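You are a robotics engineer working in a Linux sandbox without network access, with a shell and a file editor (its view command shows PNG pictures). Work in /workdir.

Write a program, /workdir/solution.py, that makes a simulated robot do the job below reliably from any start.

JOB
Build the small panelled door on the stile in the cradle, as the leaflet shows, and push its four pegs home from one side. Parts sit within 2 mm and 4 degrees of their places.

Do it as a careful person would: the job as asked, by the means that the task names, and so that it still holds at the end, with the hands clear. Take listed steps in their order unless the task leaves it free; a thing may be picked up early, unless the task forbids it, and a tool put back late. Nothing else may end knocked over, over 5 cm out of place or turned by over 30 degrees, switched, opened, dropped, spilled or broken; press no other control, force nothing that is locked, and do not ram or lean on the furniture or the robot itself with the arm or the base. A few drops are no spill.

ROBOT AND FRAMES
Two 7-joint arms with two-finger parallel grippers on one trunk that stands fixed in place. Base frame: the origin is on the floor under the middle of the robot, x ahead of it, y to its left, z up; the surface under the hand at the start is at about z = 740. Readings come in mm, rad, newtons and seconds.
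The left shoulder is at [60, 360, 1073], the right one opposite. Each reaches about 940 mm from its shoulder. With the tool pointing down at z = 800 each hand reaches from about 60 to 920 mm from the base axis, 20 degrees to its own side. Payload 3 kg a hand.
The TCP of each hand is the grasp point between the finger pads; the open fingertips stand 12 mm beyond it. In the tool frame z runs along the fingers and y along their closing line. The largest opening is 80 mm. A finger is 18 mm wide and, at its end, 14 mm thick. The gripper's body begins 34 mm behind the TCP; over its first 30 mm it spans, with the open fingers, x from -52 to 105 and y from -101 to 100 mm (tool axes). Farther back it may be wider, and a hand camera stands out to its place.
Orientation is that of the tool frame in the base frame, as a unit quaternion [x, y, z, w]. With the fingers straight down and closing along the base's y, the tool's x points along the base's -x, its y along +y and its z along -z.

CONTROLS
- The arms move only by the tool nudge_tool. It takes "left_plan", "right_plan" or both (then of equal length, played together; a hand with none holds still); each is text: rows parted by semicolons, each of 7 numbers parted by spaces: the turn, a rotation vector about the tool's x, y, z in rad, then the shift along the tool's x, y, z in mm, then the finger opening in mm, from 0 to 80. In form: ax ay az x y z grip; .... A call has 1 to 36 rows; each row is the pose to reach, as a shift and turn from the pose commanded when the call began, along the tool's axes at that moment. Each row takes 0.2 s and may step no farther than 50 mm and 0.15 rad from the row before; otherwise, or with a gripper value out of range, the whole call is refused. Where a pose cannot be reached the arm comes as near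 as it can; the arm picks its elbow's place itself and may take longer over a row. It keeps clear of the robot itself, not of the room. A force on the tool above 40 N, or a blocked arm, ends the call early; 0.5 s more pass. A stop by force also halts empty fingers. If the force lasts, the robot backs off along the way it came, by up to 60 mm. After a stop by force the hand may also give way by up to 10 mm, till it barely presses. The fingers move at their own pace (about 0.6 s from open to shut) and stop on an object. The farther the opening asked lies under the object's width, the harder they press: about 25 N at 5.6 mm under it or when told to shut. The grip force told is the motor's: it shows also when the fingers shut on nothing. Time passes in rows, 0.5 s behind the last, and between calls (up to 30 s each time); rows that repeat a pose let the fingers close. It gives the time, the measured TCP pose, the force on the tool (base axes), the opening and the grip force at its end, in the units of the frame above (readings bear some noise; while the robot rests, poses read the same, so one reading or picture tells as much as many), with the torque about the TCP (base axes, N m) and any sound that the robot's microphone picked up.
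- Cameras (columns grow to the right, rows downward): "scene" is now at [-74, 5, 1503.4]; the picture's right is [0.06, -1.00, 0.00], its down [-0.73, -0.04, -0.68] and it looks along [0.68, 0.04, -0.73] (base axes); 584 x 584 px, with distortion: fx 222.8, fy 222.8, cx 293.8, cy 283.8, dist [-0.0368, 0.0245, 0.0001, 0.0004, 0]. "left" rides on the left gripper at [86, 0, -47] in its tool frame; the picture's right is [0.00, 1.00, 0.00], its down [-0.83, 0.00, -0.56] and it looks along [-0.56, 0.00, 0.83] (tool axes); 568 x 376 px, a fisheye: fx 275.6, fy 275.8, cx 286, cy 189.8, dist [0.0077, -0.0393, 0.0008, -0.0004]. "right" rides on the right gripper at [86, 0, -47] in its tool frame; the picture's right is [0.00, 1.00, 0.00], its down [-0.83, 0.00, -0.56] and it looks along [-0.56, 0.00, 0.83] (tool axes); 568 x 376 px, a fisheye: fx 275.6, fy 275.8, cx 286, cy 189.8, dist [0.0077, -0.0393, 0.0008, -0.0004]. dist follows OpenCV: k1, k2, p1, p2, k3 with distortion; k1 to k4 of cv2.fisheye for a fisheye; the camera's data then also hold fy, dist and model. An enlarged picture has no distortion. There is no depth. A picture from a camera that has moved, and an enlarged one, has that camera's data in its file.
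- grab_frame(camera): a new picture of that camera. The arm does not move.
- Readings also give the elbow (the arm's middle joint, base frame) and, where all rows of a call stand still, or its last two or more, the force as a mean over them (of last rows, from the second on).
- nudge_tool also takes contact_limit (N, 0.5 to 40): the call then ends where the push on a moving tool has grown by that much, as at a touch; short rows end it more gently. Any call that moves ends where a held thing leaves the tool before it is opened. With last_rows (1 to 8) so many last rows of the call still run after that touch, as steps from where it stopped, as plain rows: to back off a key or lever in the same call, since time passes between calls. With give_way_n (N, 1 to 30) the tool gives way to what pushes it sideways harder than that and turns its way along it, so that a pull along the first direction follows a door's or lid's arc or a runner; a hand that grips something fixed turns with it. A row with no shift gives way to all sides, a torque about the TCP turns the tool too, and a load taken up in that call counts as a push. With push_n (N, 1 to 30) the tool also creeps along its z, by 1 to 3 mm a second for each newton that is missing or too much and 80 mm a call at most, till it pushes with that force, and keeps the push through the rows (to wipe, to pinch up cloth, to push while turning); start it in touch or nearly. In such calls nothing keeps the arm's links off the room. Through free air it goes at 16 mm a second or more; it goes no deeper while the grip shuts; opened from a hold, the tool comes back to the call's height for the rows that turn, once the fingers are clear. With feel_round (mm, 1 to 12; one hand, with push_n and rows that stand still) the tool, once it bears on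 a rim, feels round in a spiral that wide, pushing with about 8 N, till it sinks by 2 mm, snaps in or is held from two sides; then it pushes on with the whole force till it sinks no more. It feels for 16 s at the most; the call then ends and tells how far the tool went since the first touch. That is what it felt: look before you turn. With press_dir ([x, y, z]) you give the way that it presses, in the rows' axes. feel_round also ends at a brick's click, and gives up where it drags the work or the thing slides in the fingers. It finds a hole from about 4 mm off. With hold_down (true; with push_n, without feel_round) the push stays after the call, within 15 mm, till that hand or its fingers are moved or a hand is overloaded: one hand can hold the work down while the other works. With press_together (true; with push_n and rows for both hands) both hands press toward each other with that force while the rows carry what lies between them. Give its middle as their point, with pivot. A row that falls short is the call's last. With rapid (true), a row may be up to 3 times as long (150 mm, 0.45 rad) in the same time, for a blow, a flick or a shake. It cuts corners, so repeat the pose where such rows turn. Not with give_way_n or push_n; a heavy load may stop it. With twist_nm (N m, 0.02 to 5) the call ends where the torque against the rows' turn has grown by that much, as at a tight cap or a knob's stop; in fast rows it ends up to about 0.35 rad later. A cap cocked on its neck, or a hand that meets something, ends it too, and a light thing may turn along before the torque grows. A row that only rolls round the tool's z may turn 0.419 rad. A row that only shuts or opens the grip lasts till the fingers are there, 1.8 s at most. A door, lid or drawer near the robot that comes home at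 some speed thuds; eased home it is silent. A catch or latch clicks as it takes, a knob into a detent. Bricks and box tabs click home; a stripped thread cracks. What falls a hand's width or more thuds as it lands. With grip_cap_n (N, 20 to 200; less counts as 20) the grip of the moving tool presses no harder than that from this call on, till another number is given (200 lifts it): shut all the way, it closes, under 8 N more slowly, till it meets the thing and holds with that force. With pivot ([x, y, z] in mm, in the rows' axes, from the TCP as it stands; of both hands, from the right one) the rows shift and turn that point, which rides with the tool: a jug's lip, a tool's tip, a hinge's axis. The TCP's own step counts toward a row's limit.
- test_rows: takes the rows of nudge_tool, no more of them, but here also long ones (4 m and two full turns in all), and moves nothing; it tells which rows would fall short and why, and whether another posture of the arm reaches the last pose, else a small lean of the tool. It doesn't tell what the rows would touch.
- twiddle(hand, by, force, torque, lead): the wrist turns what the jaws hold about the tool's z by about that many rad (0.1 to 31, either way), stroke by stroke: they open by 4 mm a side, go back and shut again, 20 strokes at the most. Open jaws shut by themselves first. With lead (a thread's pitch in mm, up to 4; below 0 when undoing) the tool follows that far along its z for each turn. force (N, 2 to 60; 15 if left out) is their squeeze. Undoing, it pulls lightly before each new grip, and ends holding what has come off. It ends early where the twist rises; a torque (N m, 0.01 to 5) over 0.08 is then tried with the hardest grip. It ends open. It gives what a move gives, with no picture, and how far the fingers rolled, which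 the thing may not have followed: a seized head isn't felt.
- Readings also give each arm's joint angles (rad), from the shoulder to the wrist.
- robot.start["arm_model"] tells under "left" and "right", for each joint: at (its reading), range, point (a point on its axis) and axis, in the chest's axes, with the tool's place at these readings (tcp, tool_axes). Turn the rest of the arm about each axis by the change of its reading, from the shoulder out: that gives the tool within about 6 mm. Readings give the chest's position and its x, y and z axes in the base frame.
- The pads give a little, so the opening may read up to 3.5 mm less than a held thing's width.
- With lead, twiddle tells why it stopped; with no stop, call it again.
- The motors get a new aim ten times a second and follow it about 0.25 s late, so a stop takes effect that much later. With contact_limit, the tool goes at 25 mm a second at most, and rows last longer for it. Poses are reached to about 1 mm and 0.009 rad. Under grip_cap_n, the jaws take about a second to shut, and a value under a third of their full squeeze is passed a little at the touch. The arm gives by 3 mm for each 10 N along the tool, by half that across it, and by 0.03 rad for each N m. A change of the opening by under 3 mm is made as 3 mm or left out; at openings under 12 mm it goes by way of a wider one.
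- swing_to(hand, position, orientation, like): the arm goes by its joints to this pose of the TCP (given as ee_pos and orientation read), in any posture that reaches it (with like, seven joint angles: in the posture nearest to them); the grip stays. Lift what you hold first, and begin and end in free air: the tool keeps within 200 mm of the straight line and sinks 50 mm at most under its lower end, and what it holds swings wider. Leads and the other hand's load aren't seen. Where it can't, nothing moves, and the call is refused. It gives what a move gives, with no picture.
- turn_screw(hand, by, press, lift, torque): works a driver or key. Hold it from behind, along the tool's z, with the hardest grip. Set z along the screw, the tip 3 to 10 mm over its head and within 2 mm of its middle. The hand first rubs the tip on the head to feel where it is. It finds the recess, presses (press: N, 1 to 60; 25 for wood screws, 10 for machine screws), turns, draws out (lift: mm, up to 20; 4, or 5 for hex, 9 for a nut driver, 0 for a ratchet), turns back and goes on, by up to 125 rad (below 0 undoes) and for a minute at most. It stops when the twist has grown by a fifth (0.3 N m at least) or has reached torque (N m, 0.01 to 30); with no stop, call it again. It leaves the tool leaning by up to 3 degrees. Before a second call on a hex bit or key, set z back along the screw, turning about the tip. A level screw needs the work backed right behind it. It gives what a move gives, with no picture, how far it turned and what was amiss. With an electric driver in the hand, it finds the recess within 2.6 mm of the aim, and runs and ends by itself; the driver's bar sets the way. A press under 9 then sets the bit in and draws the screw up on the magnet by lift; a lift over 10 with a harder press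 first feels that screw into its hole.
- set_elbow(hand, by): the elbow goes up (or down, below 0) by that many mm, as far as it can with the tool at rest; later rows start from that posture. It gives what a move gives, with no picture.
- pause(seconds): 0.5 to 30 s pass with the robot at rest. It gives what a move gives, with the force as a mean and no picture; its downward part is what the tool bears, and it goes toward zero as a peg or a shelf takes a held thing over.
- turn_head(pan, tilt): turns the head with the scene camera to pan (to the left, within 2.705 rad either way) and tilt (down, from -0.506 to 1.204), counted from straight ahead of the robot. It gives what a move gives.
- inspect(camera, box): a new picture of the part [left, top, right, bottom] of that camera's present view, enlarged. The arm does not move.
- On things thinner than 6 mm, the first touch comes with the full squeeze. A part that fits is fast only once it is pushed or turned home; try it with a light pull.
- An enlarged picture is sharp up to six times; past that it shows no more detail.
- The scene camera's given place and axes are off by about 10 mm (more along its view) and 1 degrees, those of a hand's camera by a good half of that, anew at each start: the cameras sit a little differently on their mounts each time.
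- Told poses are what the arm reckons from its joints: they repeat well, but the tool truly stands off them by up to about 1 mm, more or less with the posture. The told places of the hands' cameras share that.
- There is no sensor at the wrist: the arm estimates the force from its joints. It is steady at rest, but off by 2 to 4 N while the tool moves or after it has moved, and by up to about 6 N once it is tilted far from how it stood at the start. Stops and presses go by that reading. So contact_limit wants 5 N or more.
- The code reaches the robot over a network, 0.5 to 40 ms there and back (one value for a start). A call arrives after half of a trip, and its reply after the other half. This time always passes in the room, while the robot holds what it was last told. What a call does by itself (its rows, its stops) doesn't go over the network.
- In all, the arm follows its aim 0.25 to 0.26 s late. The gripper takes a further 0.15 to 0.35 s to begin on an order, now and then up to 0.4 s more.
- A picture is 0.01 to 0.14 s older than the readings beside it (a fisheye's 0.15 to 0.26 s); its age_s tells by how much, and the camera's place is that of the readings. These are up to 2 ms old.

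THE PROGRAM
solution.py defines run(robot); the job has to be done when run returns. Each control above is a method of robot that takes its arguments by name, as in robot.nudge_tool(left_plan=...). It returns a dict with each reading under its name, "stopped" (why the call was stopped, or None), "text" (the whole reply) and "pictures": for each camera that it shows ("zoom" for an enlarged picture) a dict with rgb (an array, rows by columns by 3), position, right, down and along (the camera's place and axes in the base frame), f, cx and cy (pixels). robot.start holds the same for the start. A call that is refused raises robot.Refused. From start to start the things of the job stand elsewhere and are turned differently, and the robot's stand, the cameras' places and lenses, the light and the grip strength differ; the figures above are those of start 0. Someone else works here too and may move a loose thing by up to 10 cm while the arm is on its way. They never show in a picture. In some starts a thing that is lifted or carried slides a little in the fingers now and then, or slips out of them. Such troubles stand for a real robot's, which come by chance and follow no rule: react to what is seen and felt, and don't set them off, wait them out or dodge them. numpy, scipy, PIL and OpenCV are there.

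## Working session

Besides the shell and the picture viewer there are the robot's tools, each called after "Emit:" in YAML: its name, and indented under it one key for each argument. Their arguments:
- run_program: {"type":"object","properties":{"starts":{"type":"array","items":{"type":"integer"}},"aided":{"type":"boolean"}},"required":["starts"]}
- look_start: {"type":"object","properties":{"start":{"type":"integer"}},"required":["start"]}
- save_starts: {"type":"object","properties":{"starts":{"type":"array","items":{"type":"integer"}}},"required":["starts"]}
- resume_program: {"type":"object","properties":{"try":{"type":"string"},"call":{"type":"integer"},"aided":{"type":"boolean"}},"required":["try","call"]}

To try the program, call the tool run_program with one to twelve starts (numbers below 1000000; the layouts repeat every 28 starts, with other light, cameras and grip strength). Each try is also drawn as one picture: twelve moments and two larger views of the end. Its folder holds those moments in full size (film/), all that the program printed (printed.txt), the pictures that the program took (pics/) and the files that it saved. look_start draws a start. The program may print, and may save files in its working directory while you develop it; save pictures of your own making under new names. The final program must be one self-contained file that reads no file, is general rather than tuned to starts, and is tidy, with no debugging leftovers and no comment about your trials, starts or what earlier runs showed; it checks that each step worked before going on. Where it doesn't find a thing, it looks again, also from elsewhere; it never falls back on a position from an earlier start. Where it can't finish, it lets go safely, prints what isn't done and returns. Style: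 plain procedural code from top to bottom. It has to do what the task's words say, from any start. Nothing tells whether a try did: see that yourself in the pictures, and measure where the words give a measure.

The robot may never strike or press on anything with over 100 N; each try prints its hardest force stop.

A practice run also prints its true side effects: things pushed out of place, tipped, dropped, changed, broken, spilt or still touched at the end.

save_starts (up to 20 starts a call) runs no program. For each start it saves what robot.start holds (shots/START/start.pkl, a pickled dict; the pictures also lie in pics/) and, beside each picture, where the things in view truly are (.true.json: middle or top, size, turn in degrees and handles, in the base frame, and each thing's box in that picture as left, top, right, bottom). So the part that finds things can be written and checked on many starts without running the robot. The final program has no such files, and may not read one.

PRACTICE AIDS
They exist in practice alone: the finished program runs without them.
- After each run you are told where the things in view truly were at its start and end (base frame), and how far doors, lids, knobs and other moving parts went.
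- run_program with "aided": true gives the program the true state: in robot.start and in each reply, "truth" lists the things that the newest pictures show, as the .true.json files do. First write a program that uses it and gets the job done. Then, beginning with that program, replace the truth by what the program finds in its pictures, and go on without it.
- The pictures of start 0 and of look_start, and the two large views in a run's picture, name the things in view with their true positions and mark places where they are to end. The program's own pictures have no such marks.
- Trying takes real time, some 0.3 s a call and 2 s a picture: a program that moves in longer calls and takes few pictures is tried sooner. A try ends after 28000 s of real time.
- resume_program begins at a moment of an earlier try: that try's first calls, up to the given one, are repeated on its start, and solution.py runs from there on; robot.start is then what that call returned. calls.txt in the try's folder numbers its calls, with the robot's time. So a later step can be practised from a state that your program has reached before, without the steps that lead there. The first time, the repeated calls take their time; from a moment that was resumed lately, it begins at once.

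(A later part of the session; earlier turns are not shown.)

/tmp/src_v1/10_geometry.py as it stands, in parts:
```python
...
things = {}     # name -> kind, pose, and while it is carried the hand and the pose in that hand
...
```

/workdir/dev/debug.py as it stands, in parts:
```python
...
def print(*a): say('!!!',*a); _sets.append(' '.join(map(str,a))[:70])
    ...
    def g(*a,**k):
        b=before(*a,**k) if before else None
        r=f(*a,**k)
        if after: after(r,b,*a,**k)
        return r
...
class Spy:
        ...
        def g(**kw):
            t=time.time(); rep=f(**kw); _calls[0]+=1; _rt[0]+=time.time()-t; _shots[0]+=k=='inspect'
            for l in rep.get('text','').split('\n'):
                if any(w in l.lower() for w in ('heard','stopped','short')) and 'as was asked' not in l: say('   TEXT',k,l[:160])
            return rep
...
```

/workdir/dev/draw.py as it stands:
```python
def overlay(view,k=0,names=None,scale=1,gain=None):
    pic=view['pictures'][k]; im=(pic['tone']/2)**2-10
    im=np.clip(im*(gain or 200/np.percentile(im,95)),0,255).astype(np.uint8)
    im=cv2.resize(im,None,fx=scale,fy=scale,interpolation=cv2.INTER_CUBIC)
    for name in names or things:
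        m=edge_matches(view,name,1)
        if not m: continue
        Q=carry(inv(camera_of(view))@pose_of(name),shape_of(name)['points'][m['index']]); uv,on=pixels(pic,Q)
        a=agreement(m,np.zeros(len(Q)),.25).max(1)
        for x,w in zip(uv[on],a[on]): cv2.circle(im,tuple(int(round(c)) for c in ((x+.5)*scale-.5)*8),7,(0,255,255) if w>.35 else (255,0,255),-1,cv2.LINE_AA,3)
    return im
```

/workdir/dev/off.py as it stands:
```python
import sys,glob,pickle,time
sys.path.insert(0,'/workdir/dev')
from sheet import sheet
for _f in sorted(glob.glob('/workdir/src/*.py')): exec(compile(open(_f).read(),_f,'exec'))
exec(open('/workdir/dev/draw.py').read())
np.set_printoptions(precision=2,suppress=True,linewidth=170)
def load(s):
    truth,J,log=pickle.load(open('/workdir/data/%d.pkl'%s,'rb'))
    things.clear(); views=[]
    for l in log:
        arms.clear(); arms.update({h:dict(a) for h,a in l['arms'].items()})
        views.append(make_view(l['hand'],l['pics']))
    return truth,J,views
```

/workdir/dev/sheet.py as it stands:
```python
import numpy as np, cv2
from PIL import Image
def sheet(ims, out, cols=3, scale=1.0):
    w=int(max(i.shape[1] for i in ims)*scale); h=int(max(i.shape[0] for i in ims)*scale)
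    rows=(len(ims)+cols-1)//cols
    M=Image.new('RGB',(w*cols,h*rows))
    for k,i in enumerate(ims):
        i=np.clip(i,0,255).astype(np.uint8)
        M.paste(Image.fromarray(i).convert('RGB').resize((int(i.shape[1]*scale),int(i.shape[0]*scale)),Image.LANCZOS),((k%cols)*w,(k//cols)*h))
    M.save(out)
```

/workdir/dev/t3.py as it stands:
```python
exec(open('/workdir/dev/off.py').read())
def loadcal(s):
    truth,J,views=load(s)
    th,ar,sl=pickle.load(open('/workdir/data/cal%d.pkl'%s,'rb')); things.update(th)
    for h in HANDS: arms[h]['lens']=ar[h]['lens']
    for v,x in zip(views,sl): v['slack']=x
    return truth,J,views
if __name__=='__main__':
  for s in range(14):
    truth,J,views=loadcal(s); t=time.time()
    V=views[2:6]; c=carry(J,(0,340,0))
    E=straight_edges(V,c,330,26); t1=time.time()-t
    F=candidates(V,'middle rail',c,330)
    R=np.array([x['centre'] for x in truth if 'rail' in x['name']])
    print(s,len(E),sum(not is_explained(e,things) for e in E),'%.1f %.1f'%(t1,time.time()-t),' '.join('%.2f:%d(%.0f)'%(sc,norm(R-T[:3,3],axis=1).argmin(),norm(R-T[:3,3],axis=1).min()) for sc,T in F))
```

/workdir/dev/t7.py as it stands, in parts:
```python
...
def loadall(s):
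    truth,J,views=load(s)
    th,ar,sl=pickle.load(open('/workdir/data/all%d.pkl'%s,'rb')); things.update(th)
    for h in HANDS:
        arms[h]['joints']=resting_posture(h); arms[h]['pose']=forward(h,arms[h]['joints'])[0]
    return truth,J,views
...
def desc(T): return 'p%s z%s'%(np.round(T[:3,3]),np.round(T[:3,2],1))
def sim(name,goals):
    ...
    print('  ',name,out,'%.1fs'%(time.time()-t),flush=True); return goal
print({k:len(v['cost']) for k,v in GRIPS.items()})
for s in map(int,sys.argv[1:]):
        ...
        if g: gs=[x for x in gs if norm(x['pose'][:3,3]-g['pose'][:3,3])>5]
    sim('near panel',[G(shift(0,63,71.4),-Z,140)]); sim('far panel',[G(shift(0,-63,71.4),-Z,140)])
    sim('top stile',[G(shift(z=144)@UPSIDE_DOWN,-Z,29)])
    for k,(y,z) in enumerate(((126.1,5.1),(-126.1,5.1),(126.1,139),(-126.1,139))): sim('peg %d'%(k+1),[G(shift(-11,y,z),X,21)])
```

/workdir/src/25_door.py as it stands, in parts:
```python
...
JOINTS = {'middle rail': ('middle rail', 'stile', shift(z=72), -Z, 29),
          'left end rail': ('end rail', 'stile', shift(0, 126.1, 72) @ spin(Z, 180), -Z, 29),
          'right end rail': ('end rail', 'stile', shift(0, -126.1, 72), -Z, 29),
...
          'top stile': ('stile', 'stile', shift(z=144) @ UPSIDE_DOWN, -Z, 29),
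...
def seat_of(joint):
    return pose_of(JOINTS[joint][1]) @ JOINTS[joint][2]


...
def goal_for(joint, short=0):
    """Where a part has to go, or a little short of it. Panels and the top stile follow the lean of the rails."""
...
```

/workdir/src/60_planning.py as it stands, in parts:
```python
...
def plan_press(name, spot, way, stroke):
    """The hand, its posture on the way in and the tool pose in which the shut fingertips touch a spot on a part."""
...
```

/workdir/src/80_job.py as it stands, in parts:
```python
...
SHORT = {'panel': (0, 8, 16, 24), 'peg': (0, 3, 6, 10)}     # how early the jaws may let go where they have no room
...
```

```bash
cd /workdir; sed -i "s/arms.update({h:dict(a) for h,a in l\['arms'\].items()})/arms.update({h:dict(a,error=np.eye(4)) for h,a in l['arms'].items()})/" dev/off.py
cat > dev/t8.py <<'EOF'
src=open('/workdir/dev/t7.py').read(); exec(src[:src.index("print({k:len")])
def door(s):
    truth,J,views=loadall(s)
    for n in ('r0','r1','r2'): things.pop(n)
    for j,n in zip(list(JOINTS)[:6],('r0 rail','r1 rail','r2 rail','near panel','far panel','top stile')):
        things[n]=dict(kind=JOINTS[j][0],pose=seat_of(j),joint=j,proud=0)
    return J
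if sys.argv[0].endswith('t8.py'):
  for s in map(int,sys.argv[1:]):
    print(s,door(s)[1,3])
    for k,j in enumerate(list(JOINTS)[6:]):
        n='peg %d'%(k+1); g=sim(n,[goal_for(j,x) for x in SHORT['peg']])
        things[n]=dict(kind='peg',pose=seat_of(j),joint=j,proud=3)
        t=time.time(); p=plan_press(n,seat_of(j)[:3,3]-17*X,X,3); print('      short',g and g['short'],'press',p and (p['hand'],desc(p['tool'])),'%.1f'%(time.time()-t))
EOF
python3 dev/t8.py 6 0 5
```

```text
6 -120.0
   peg 1 pick right w13 sk0 p[ 704. -355.  793.] z[ 0.5  0.  -0.8] NO HANDOVER FAIL 0.3s
      short None press ('left', 'p[749.   7. 796.] z[ 1.   0.  -0.3]') 0.0
   peg 2 pick right w13 sk0 p[ 704. -395.  793.] z[ 0.5  0.  -0.8] NO HANDOVER FAIL 0.3s
      short None press ('right', 'p[ 748. -246.  800.] z[ 0.9 -0.2 -0.5]') 0.0
   peg 3 pick right w13 sk0 p[ 704. -435.  793.] z[ 0.5  0.  -0.8] place 0.8 p[763.   6. 937.] z[ 0.5  0.2 -0.8] 0.4s
      short 0 press ('right', 'p[750.   6. 934.] z[1. 0. 0.]') 0.3
   peg 4 pick right w13 sk0 p[ 704. -475.  793.] z[ 0.5  0.  -0.8] place 0.8 p[ 764. -246.  937.] z[ 0.5  0.  -0.9] 0.5s
      short 0 press ('right', 'p[ 749. -250.  935.] z[ 1.  -0.3  0. ]') 0.4
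0 -20.0
   peg 1 pick right w13 sk0 p[ 701. -255.  793.] z[ 0.9 -0.1 -0.4] place 0.8 p[761. 106. 803.] z[ 0.9 -0.  -0.5] 0.3s
      short 0 press ('right', 'p[748. 107. 797.] z[ 1.   0.  -0.3]') 0.0
   peg 2 pick right w13 sk0 p[ 701. -295.  793.] z[ 0.9 -0.1 -0.4] place 0.8 p[ 761. -146.  803.] z[ 0.9 -0.1 -0.5] 0.3s
      short 0 press ('left', 'p[ 747. -147.  797.] z[ 1.  -0.  -0.3]') 0.0
   peg 3 pick right w13 sk0 p[ 702. -335.  794.] z[ 0.5 -0.  -0.8] place 0.8 p[763. 105. 938.] z[ 0.5  0.4 -0.8] 0.4s
      short 0 press ('right', 'p[750. 106. 935.] z[1. 0. 0.]') 0.3
   peg 4 pick right w13 sk0 p[ 702. -375.  794.] z[ 0.5 -0.  -0.8] place 0.8 p[ 762. -146.  938.] z[ 0.5 -0.  -0.9] 0.5s
      short 0 press ('left', 'p[ 749. -146.  935.] z[1. 0. 0.]') 0.3
5 80.0
   peg 1 pick left w13 sk0 p[ 702. -155.  793.] z[ 0.9  0.  -0.5] place 0.8 p[762. 205. 803.] z[ 0.9  0.1 -0.5] 0.2s
      short 0 press ('left', 'p[747. 206. 800.] z[ 0.9  0.2 -0.5]') 0.1
   peg 2 pick left w13 sk0 p[ 702. -195.  793.] z[ 0.9  0.  -0.5] place 0.8 p[762. -46. 803.] z[ 0.9 -0.  -0.5] 0.3s
      short 0 press ('right', 'p[748. -47. 797.] z[ 1.  -0.  -0.3]') 0.1
   peg 3 pick right w13 sk0 p[ 703. -235.  794.] z[ 0.5 -0.  -0.8] place 0.8 p[763. 204. 937.] z[ 0.5  0.6 -0.6] 0.8s
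      short 0 press ('right', 'p[750. 206. 935.] z[1. 0. 0.]') 0.3
   peg 4 pick right w13 sk0 p[ 703. -275.  794.] z[ 0.5 -0.  -0.8] place 0.8 p[763. -47. 938.] z[ 0.5  0.2 -0.8] 0.5s
      short 0 press ('left', 'p[750. -46. 935.] z[1. 0. 0.]') 0.3
```

```bash
cd /workdir; ls; wc -l src/*.py; cat build.sh; ls runs | tail -20
```

```text
build.sh
data
dev
pics
runs
shots
solution.py
src
start0
   85 src/10_geometry.py
  169 src/20_shapes.py
   43 src/25_door.py
  168 src/30_arm.py
  122 src/40_motion.py
  205 src/50_seeing.py
  189 src/55_finding.py
  208 src/60_planning.py
  162 src/65_looking.py
  126 src/70_handling.py
  101 src/75_joining.py
   78 src/80_job.py
 1656 total
#!/bin/bash
cd /workdir
if [ "$1" = final ]; then cat src/*.py > solution.py; else cat src/*.py dev/draw.py dev/debug.py $@ > solution.py; fi
python3 -c "import ast;ast.parse(open('solution.py').read())"
008_start3
008_start4
008_start5
008_start6
008_start7
008_start8
008_start9
009_start6
010_start6
011_start6
012_start6
013_start6
014_start6
015_start6
016_start0
016_start1
016_start2
016_start3
016_start5
016_start7
```

```bash
cd /workdir; cat src/00*.py src/10*.py src/20*.py src/25*.py src/30*.py
```

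```text
"""Builds the panelled door: middle rail, end rails, panels, top stile, pegs.

Every part is found by fitting its edges to pictures from the hand cameras. It is picked up,
passed from hand to hand where reach or grip demand it, lined up over its joint by sight, pushed
home and measured again. Lengths are in mm; poses are 4 x 4 matrices in the base frame.
"""
import itertools

import cv2
import numpy as np
from scipy.spatial.transform import Rotation

HANDS = ('left', 'right')
OTHER = {'left': 'right', 'right': 'left'}
SIDE = {'left': 1, 'right': -1}
X, Y, Z = np.eye(3)
inv = np.linalg.inv
norm = np.linalg.norm

things = {}     # name -> kind, pose, and while it is carried the hand and the pose in that hand
arms = {}       # hand -> kinematics, last readings, commanded pose and opening, camera correction


class Setback(Exception):
    """A step did not work; the caller looks again and tries anew."""


# ---------------------------------------------------------------- poses

def frame(R=np.eye(3), p=(0, 0, 0)):
    T = np.zeros(np.broadcast_shapes(np.shape(R)[:-2], np.shape(p)[:-1]) + (4, 4))
    T[..., :3, :3], T[..., :3, 3], T[..., 3, 3] = R, p, 1
    return T


def turn(axis, angle):
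    K = np.cross(np.eye(3), axis)
    a = np.asarray(angle)[..., None, None]
    return np.eye(3) + np.sin(a) * K + (1 - np.cos(a)) * (K @ K)


def shift(x=0, y=0, z=0):
    return frame(p=(x, y, z))


def spin(axis, degrees):
    return frame(turn(axis, np.radians(degrees)))


def twist(v):
    """The pose of a shift v[:3] and a rotation vector v[3:]."""
    v = np.asarray(v, float)
    return frame(Rotation.from_rotvec(v[..., 3:]).as_matrix(), v[..., :3])


def untwist(T):
    return np.r_[T[:3, 3], Rotation.from_matrix(T[:3, :3]).as_rotvec()]


def apart(A, B):
    """Distance and angle in degrees between two poses."""
    d = untwist(inv(A) @ B)
    return norm(d[:3]), np.degrees(norm(d[3:]))


def flip(R):
    return np.swapaxes(R, -1, -2)


def rotate(R, v):
    return (R @ np.asarray(v)[..., None])[..., 0]


def carry(T, points):
    return np.asarray(points, float) @ flip(T[..., :3, :3]) + (T[..., None, :3, 3] if T.ndim > 2 else T[:3, 3])


def unit(v):
    return v / (norm(v, axis=-1, keepdims=True) + 1e-12)


def grid(*axes):
    return np.array(list(itertools.product(*axes)), float)


# ---------------------------------------------------------------- shapes of the parts and the jig

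def block(x, y, z, narrow=None):
    """Corners of a block; narrow = (axis, insets) draws in its second face along that axis."""
    corners = grid(x, y, z).reshape(2, 2, 2, 3)
    if narrow:
        face = np.moveaxis(corners, narrow[0], 0)[1]
        face -= np.sign(face - face.mean((0, 1))) * narrow[1]
    return corners


def ring(centre, radius, count=12):
    """A circle round the x axis, as segments."""
    a = np.arange(count + 1) * 2 * np.pi / count
    p = np.array(centre) + radius / np.cos(np.pi / count) * np.c_[0 * a, np.cos(a), np.sin(a)]
    return list(zip(p, p[1:]))


def sample_lines(lines, step):
    points, ways = [np.zeros((0, 3))], [np.zeros((0, 3))]
    for a, b in np.array(lines, float):
        n = max(1, int(norm(b - a) / step))
        points.append(a + (b - a) * (np.arange(n)[:, None] + .5) / n)
        ways.append(np.tile(unit(b - a), (n, 1)))
    return np.concatenate(points), np.concatenate(ways)


def block_edges(blocks):
    return [e for c in blocks for axis in range(3) for e in np.moveaxis(c, axis, 2).reshape(4, 2, 3)]


def as_boxes(blocks):
    """Middles and half sizes."""
    return np.array([[c.mean((0, 1, 2)), np.ptp(c.reshape(8, 3), axis=0) / 2] for c in blocks])


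def make_shape(blocks, bulk, step, lines=(), own_edges=True):
    """blocks hide what is behind them and give the edges to look for; bulk is what can collide."""
    planes = []
    for c in blocks:
        for face in itertools.chain(*(np.moveaxis(c, axis, 0) for axis in range(3))):
            n = unit(np.cross(face[1, 1] - face[0, 0], face[1, 0] - face[0, 1]))
            n *= np.sign(n @ (face.mean((0, 1)) - c.mean((0, 1, 2))))
            planes.append(np.r_[n, n @ face[0, 0]])
    planes = np.array(planes)
    points, ways = sample_lines(block_edges(blocks) if own_edges else [], step)
    u = unit(np.cross(ways, [.31, .53, .79]))
    filled = np.zeros(len(points))
    for a in np.arange(72) * np.pi / 36:
        near = points + .1 * (u * np.cos(a) + np.cross(ways, u) * np.sin(a))
        outside = (near @ planes[:, :3].T - planes[:, 3]).reshape(len(near), len(blocks), 6).max(2)
        filled += (outside.min(1) < 1e-6) / 72
    crease = (abs(filled - .5) > .025) & (filled < .97)
    more_points, more_ways = sample_lines(lines, step)
    points = np.r_[points[crease], more_points]
    return dict(planes=planes.astype(np.float32), points=points, ways=np.r_[ways[crease], more_ways],
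                normals=np.zeros_like(points), boxes=as_boxes(bulk), skin=sample_lines(block_edges(bulk), 6)[0],
                corners=np.reshape(bulk, (-1, 3)), radius=norm(blocks, axis=-1).max())


def rail_shape(middle):
    """x through the faces, z along the rail; an end rail has its groove towards +y."""
    blocks = [block((-3.5, 3.5), (-13 if middle else -20, 13), (-52, 52))]
    holes = []
    for k in (-1, 1):
        blocks += [block((3.5 * k, 11 * k), (-20, 20), (-52, 52)), block((-3.9, 3.9), (-13, 13), (52 * k, 77.8 * k)),
                   block((-3.9, 3.9), (-13, 13), (77.8 * k, 81 * k), (2, (2.1, 2.1, 0)))]
        if not middle:
            holes += ring((-3.9, 0, 67 * k), 4.35) + ring((3.9, 0, 67 * k), 4.35)
    bulk = [block((-11, 11), (-20, 20), (-52, 52)), block((-4, 4), (-13, 13), (-81, 81))]
    return make_shape(blocks, bulk, 2.2, holes)


def stile_shape():
    """x through the faces, y along the stile, groove and mortises towards +z."""
    cuts = (-150, -139.4, -112.8, -13.3, 13.3, 112.8, 139.4, 150)
    blocks = [block((-11, 11), y, (-20, 20)) for y in (cuts[:2], cuts[-2:])]
    for i in range(1, 6):
        half, floor = (4.25, -10) if i % 2 else (3.45, 13)
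        blocks += [block(x, cuts[i:i + 2], (-20, 20)) for x in ((-11, -half), (half, 11))]
        blocks.append(block((-half, half), cuts[i:i + 2], (-20, floor)))
    holes = [line for centre in grid((-11, 11), (-126.1, 126.1), [5.1]) for line in ring(centre, 4.35)]
    return make_shape(blocks, [block((-11, 11), (-150, 150), (-20, 20))], 3, holes)


def panel_shape():
    blocks = [block((-3, 3), (-48.9, 48.9), (-55.4, 55.4))]
    for k in (-1, 1):
        blocks += [block((3 * k, 7 * k), (-39.7, 39.7), (-49.2, 49.2), (0, (0, 11.2, 11.2))),
                   block((-3, 3), (-48.9, 48.9), (55.4 * k, 58.5 * k), (2, (1.8, 1.8, 0)))]
    bulk = [block((-3, 3), (-49, 49), (-58, 58)), block((-7, 7), (-30, 30), (-40, 40))]
    return make_shape(blocks, bulk, 3)


def peg_shape():
    """x towards the tip, from the shoulder under the head. Its sides show as outlines only."""
    blocks = [carry(spin(X, a), block(x, (-.9 * r, .9 * r), (-.37 * r, .37 * r)))
              for x, r in (((-13.4, 0), 6.5), ((0, 19.5), 3.9)) for a in (0, 45, 90, 135)]
    rims = ring((-14, 0, 0), 5.6, 20) + ring((0, 0, 0), 6.5, 20) + ring((21, 0, 0), 2.6, 12)
    bulk = [block((-14, 0), (-5.5, 5.5), (-5.5, 5.5)), block((0, 21), (-3.5, 3.5), (-3.5, 3.5))]
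    shape = make_shape(blocks, bulk, 3, rims, own_edges=False)
    side, ways = sample_lines([((-13, 6.5, 0), (0, 6.5, 0)), ((0, 3.9, 0), (18, 3.9, 0))], 1)
    for T in spin(X, np.arange(0, 360, 12)):
        for key, rows in (('points', carry(T, side)), ('ways', ways), ('normals', np.tile(T[:3, 1], (len(side), 1)))):
            shape[key] = np.r_[shape[key], rows]
    return shape


def jig_shape():
    """The board with cradle, socket block, peg block and panel racks; z = 0 on the bench."""
    bulk = [block((-170, 170), (-430, 430), (0, 12)), block((-69.8, -44), (-375, -215), (12, 64))]
    for k in (-1, 1):
        bulk += [block((11.4 * k, 27 * k), (-95, 95), (12, 63)), block((-14, 14), (150.6 * k, 164 * k), (12, 52))]
        bulk += [block((x - 14, x + 14), (41 * k - 290, 58 * k - 290), (12, 52)) for x in (30, 105)]
    sockets = [block(x, (200, 400), (12, 44)) for x in ((-78, -64.5), (-55.5, -42))]
    sockets += [block((-64.5, -55.5), y, (12, 44)) for y in ((200, 216.3), (243.7, 286.3), (313.7, 356.3), (383.7, 400))]
    room = [block((-78, -42), (200, 400), (12, 44)), block((-12, 12), (-150, 150), (12, 36)),
            block((-600, 500), (-900, 900), (-80, 0)), block((-200, 400), (-1200, -640), (0, 330)),
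            block((-150, 400), (620, 1000), (0, 130))]
    room += [block((195 + .6 * z, 500), (0, 460), (z, z + 45)) for z in range(0, 270, 45)]
    return make_shape(bulk + sockets, bulk + room, 5)


SHAPES = {'middle rail': rail_shape(True), 'end rail': rail_shape(False), 'stile': stile_shape(),
          'panel': panel_shape(), 'peg': peg_shape(), 'jig': jig_shape()}
HALF_TURNS = [np.eye(4), spin(Y, 180), spin(Z, 180), spin(X, 180)]
SYMMETRIES = {'middle rail': HALF_TURNS, 'end rail': HALF_TURNS[:2], 'stile': HALF_TURNS[::2],
              'panel': HALF_TURNS, 'peg': list(spin(X, np.arange(0, 360, 15)))}


def tool_of(hand):
    """Where the tool truly stands: the pose told, put right by what its camera last saw."""
    return arms[hand]['pose'] @ arms[hand]['error']


def pose_of(name):
    thing = things[name]
    return tool_of(thing['hand']) @ thing['grip'] if thing.get('hand') else thing['pose']


def set_pose(name, T):
    thing = things[name]
    thing.update(dict(grip=inv(tool_of(thing['hand'])) @ T) if thing.get('hand') else dict(pose=T))


def shape_of(name):
    return SHAPES[things[name]['kind']]


def held_by(hand):
    return next((name for name, thing in things.items() if thing.get('hand') == hand), None)


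def standing():
    """The things that are in no hand, and whose place is known."""
    return [name for name, thing in things.items() if not thing.get('hand') and not thing.get('lost')]


def loose(kind=None):
    """The parts that are still to be fitted."""
    return [name for name, thing in things.items()
            if name not in ('jig', 'stile') and not thing.get('joint') and kind in (None, thing['kind'])]


def fitted():
    """The name of the part in each joint that is filled."""
    return {thing['joint']: name for name, thing in things.items() if thing.get('joint')}


# ---------------------------------------------------------------- the door

UPSIDE_DOWN = spin(Y, 180)
# joint -> kind of part, the stile it is measured from, its seat there, the way in and how deep it goes
JOINTS = {'middle rail': ('middle rail', 'stile', shift(z=72), -Z, 29),
          'left end rail': ('end rail', 'stile', shift(0, 126.1, 72) @ spin(Z, 180), -Z, 29),
          'right end rail': ('end rail', 'stile', shift(0, -126.1, 72), -Z, 29),
          'left panel': ('panel', 'stile', shift(0, 63, 71.5), -Z, 140),
          'right panel': ('panel', 'stile', shift(0, -63, 71.5), -Z, 140),
          'top stile': ('stile', 'stile', shift(z=144) @ UPSIDE_DOWN, -Z, 29),
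          'lower left peg': ('peg', 'stile', shift(-11, 126.1, 5.1), X, 21),
          'lower right peg': ('peg', 'stile', shift(-11, -126.1, 5.1), X, 21),
          'upper left peg': ('peg', 'top stile', UPSIDE_DOWN @ shift(-11, 126.1, -5.1), X, 21),
          'upper right peg': ('peg', 'top stile', UPSIDE_DOWN @ shift(-11, -126.1, -5.1), X, 21)}


def seat_of(joint):
    return pose_of(JOINTS[joint][1]) @ JOINTS[joint][2]


def way_into(joint):
    return pose_of('stile')[:3, :3] @ JOINTS[joint][3]


def goal_for(joint, short=0):
    """Where a part has to go, or a little short of it. Panels and the top stile follow the lean of the rails."""
    kind, depth, way, T = JOINTS[joint][0], JOINTS[joint][4], way_into(joint), seat_of(joint)
    if kind in ('panel', 'stile'):
        leans = [carry(pose_of(name), 75 * Z) - carry(seat_of(rail), 75 * Z) for rail, name in fitted().items()
                 if 'rail' in rail and (kind == 'stile' or apart(seat_of(rail), T)[0] < 100)]
        T = frame(p=np.mean(leans, 0) * [1, 1, 0]) @ T
    return dict(joint=joint, pose=frame(p=-way * short) @ T, way=way, depth=depth - short, short=short, cost=short / 12 + .5 * (short > 0))


def misfit(name, joint):
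    """How far a part still has to go into its joint, how far it is off sideways, and by how many degrees."""
    T, seat, way = pose_of(name), seat_of(joint), way_into(joint)
    offset = seat[:3, 3] - T[:3, 3]
    if things[name]['kind'] == 'peg':
        return offset @ way, norm(np.cross(offset, way)), np.degrees(np.arccos(min(1, T[:3, 0] @ way)))
    return offset @ way, norm(np.cross(offset, way)), apart(T, seat)[1]


# ---------------------------------------------------------------- the arms: kinematics and clearance

def balls(radius, *axes):
    centres = grid(*axes)
    return np.c_[centres, np.full(len(centres), radius)]


PALM = np.r_[balls(19, [0], np.linspace(-84, 84, 9), (-54, -75, -96)), balls(7, (-7, 7), np.linspace(-90, 90, 15), [-41]),
             balls(28, [0], (-40, 0, 40), [-82]), balls(7, (-46, -36), (-10, 0, 10), (-52, -62, -72, -81)),
             balls(22, [90], [0], [-66]), balls(11, [42], [0], [-89]), balls(11, [62], [0], [-80]),
             balls(26, [0], (-70, 70), [-135]), balls(49, [0], [0], (-145, -195, -245))]
FINGER = np.r_[balls(3.5, (-5.5, 0, 5.5), (3.5, 11), (-3, 3, 8.5)), balls(6, (-4.5, 4.5), [14], [-11]),
               balls(6, (-4.5, 4.5), [18.5], (-19, -28))]
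CAMERA = frame(np.array([[0, -.828, -.5607], [1, 0, 0], [0, -.5607, .828]]), (86, 0, -47))
DOWN = spin(Y, 180)


def hand_balls(opening):
    finger = FINGER + [0, opening / 2, 0, 0]
    return np.r_[PALM, finger, finger * [1, -1, 1, 1]]


def put_balls(T, spheres):
    centres = carry(T, spheres[:, :3])
    return np.concatenate([centres, np.broadcast_to(spheres[:, 3:], centres.shape[:-1] + (1,))], -1)


def set_up_arms(start):
    chest = frame(np.array(start['chest axes']).T, start['chest position'])
    for hand in HANDS:
        model = start['arm_model'][hand]
        tool = frame(Rotation.from_matrix(np.array(model['tool_axes']).T).as_matrix(), model['tcp'])
        arms[hand] = dict(at=np.array(model['at']), range=np.array(model['range']), tool=chest @ tool,
                          points=carry(chest, model['point']), axes=unit(rotate(chest[:3, :3], model['axis'])),
                          opening=80, lens=np.eye(4), error=np.eye(4))
    note(start)
    for arm in arms.values():
        arm['aim'] = arm['pose']


def note(reply):
    for hand, arm in arms.items():
        arm['pose'] = frame(Rotation.from_quat(reply[hand + '_orientation']).as_matrix(), reply[hand + '_ee_pos'])
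        arm['joints'] = np.array(reply[hand + '_joint angles'])
        arm['gap'] = reply[hand + '_finger_gap']
        arm['force'] = np.array(reply[hand + '_contact_force'])
    return reply


def forward(hand, joints):
    """Tool poses for rows of joint angles, and balls that cover the links."""
    arm = arms[hand]
    T, points, axes = np.eye(4), [], []
    for i, (point, axis) in enumerate(zip(arm['points'], arm['axes'])):
        R = turn(axis, joints[..., i] - arm['at'][i])
        T = T @ frame(R, point - R @ point)
        points.append(T[..., :3, :3] @ point + T[..., :3, 3])
        axes.append(T[..., :3, :3] @ axis)
    shoulder, elbow, wrist, plate = points[0], points[3], points[4], -SIDE[hand] * axes[5]
    root = elbow + (wrist - elbow) * .3
    root = wrist + axes[4] * ((root - wrist) * axes[4]).sum(-1, keepdims=True)
    links = [((shoulder + points[2]) / 2, 75), (elbow, 85), (root, 65), ((root + wrist) / 2, 55), (wrist, 66),
             (wrist + 75 * plate, 52), ((root + wrist) / 2 + 60 * plate, 48)]
    return T @ arm['tool'], np.stack([np.concatenate([c, 0 * c[..., :1] + r], -1) for c, r in links], -2)


def angle_about(axis, a, b):
    return np.arctan2(np.cross(a, b) @ axis, (a * b).sum(-1) - (a @ axis) * (b @ axis))


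def meet(axis_a, a, axis_b, b, branch):
    """The turns about two square axes that bring the vectors a and b together."""
    u, v = a @ axis_a, b @ axis_b
    w = branch * np.sqrt((b * b).sum(-1) - u * u - v * v)
    c = u[:, None] * axis_a + v[:, None] * axis_b + w[:, None] * np.cross(axis_a, axis_b)
    return angle_about(axis_a, a, c), angle_about(axis_b, b, c)


@np.errstate(invalid='ignore')
def postures(hand, T):
    """The joint angles that reach T, solved in closed form for each setting of the last joint."""
    arm = arms[hand]
    axes, points, limits = arm['axes'], arm['points'], arm['range']
    t7 = np.linspace(*limits[6], 140) - arm['at'][6]
    G, R7 = T @ inv(arm['tool']), turn(axes[6], -t7)
    reach = points[0] - carry(G, R7 @ (points[4] - points[6]) + points[6])
    u, v = points[4] - points[3], points[0] - points[3]
    bend = angle_about(axes[3], u, v)
    t4 = bend - np.sign(bend) * np.arccos((u @ u + v @ v - (reach ** 2).sum(1)) / (2 * norm(u) * norm(v)))
    near = np.isfinite(t4)
    t7, t4, reach, R6 = t7[near], t4[near], reach[near], G[:3, :3] @ R7[near]
    R4, found = turn(axes[3], t4), []
    for branch in (-1, 1) if near.any() else ():
        t5, t6 = meet(axes[4], flip(R4) @ v - u, axes[5], rotate(flip(R6), reach), branch)
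        R3 = R6 @ flip(R4 @ turn(axes[4], -t5) @ turn(axes[5], t6))
        for over in (-1, 1):
            t1, t2 = meet(axes[0], R3 @ axes[2], axes[1], axes[2] + 0 * reach, over)
            t3 = angle_about(axes[2], axes[1], flip(turn(axes[0], -t1) @ turn(axes[1], t2)) @ R3 @ axes[1])
            found.append(np.c_[-t1, t2, t3, t4, -t5, t6, t7] + arm['at'])
    middle = limits.mean(1)
    q = (np.concatenate(found + [np.zeros((0, 7))]) - middle + np.pi) % (2 * np.pi) - np.pi + middle
    return q[((q > limits[:, 0] + .12) & (q < limits[:, 1] - .12)).all(1) & (q[:, 3] > .66) & (abs(q[:, 0]) < 1.9)]


def strain(hand, q):
    """Grows near the joints' limits, with a stretched arm and with the elbow swung aside."""
    limits = arms[hand]['range']
    tight = np.maximum(0, .45 - np.minimum(q - limits[:, 0], limits[:, 1] - q))
    return 12 * (tight ** 2).sum(-1) + 8 * np.maximum(0, 1 - q[..., 3]) ** 2 + .12 * (q[..., 0] ** 2 + q[..., 2] ** 2)


def obstacles(skip=()):
    """The boxes of everything but the named things: inverse poses and half sizes."""
    names = [name for name in things if name not in skip]
    if not names:
        return shift(z=-660)[None], np.array([[2000, 2000, 100.]])
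    return (np.concatenate([inv(pose_of(name) @ frame(p=shape_of(name)['boxes'][:, 0])) for name in names]),
            np.concatenate([shape_of(name)['boxes'][:, 1] for name in names]))


def box_gap(spheres, boxes):
    """The least gap between each set of balls and the boxes; below 0 they overlap."""
    to_box, half = (np.float32(a) for a in boxes)
    sets = np.float32(spheres).reshape((-1,) + spheres.shape[-2:])
    gaps = []
    for s in np.array_split(sets, 1 + sets.size * len(half) // 400000):
        out = [abs(s[..., :3] @ to_box[:, k, :3].T + to_box[:, k, 3]) - half[:, k] for k in range(3)]
        gap = np.sqrt(sum(np.maximum(d, 0) ** 2 for d in out)) + np.minimum(np.maximum(np.maximum(*out[:2]), out[2]), 0)
        gaps.append((gap.min(2) - s[..., 3]).min(1))
    return np.concatenate(gaps).reshape(spheres.shape[:-2])


def ball_gap(a, b):
    square = (a[..., :3] ** 2).sum(-1)[..., None] + (b[:, :3] ** 2).sum(1) - 2 * a[..., :3] @ b[:, :3].T
    return (np.sqrt(np.maximum(square, 0)) - a[..., 3:] - b[:, 3]).min((-1, -2))


def arm_balls(hand, q=None, load=False):
    """Balls that cover an arm and its hand, and with load also what it carries."""
    arm, name = arms[hand], held_by(hand)
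    T, links = forward(hand, arm['joints'] if q is None else q)
    spheres = hand_balls(arm['gap'])
    if load and name:
        skin = carry(things[name]['grip'], shape_of(name)['skin'][::2])
        spheres = np.r_[spheres, np.c_[skin, np.zeros(len(skin))]]
    return np.concatenate([links, put_balls(arm['pose'] if q is None else T, spheres)], -2)


def best_posture(hand, poses, boxes, clear_of=None):
    """The easiest posture at the first pose from which the arm can follow the others: cost and angles."""
    first = postures(hand, poses[0])
    cost, last = strain(hand, first), first
    for T in poses[1:]:
        options = postures(hand, T) if len(first) else []
        if not len(options):
            return np.inf, None
        step = abs(last[:, None] - options).max(2)
        last = options[step.argmin(1)]
        cost = np.maximum(cost, strain(hand, last)) + np.where(step.min(1) > .55, np.inf, 0)
    if not len(first):
        return np.inf, None
    links = np.concatenate([forward(hand, first)[1], forward(hand, last)[1]], 1)
    cost = cost + np.where(box_gap(links, boxes) < 10, np.inf, 0)
    if clear_of is not None:
        cost = cost + np.where(ball_gap(links, clear_of) < 25, np.inf, 0)
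    return cost.min(), first[cost.argmin()]

cat: 'src/00*.py': No such file or directory
```

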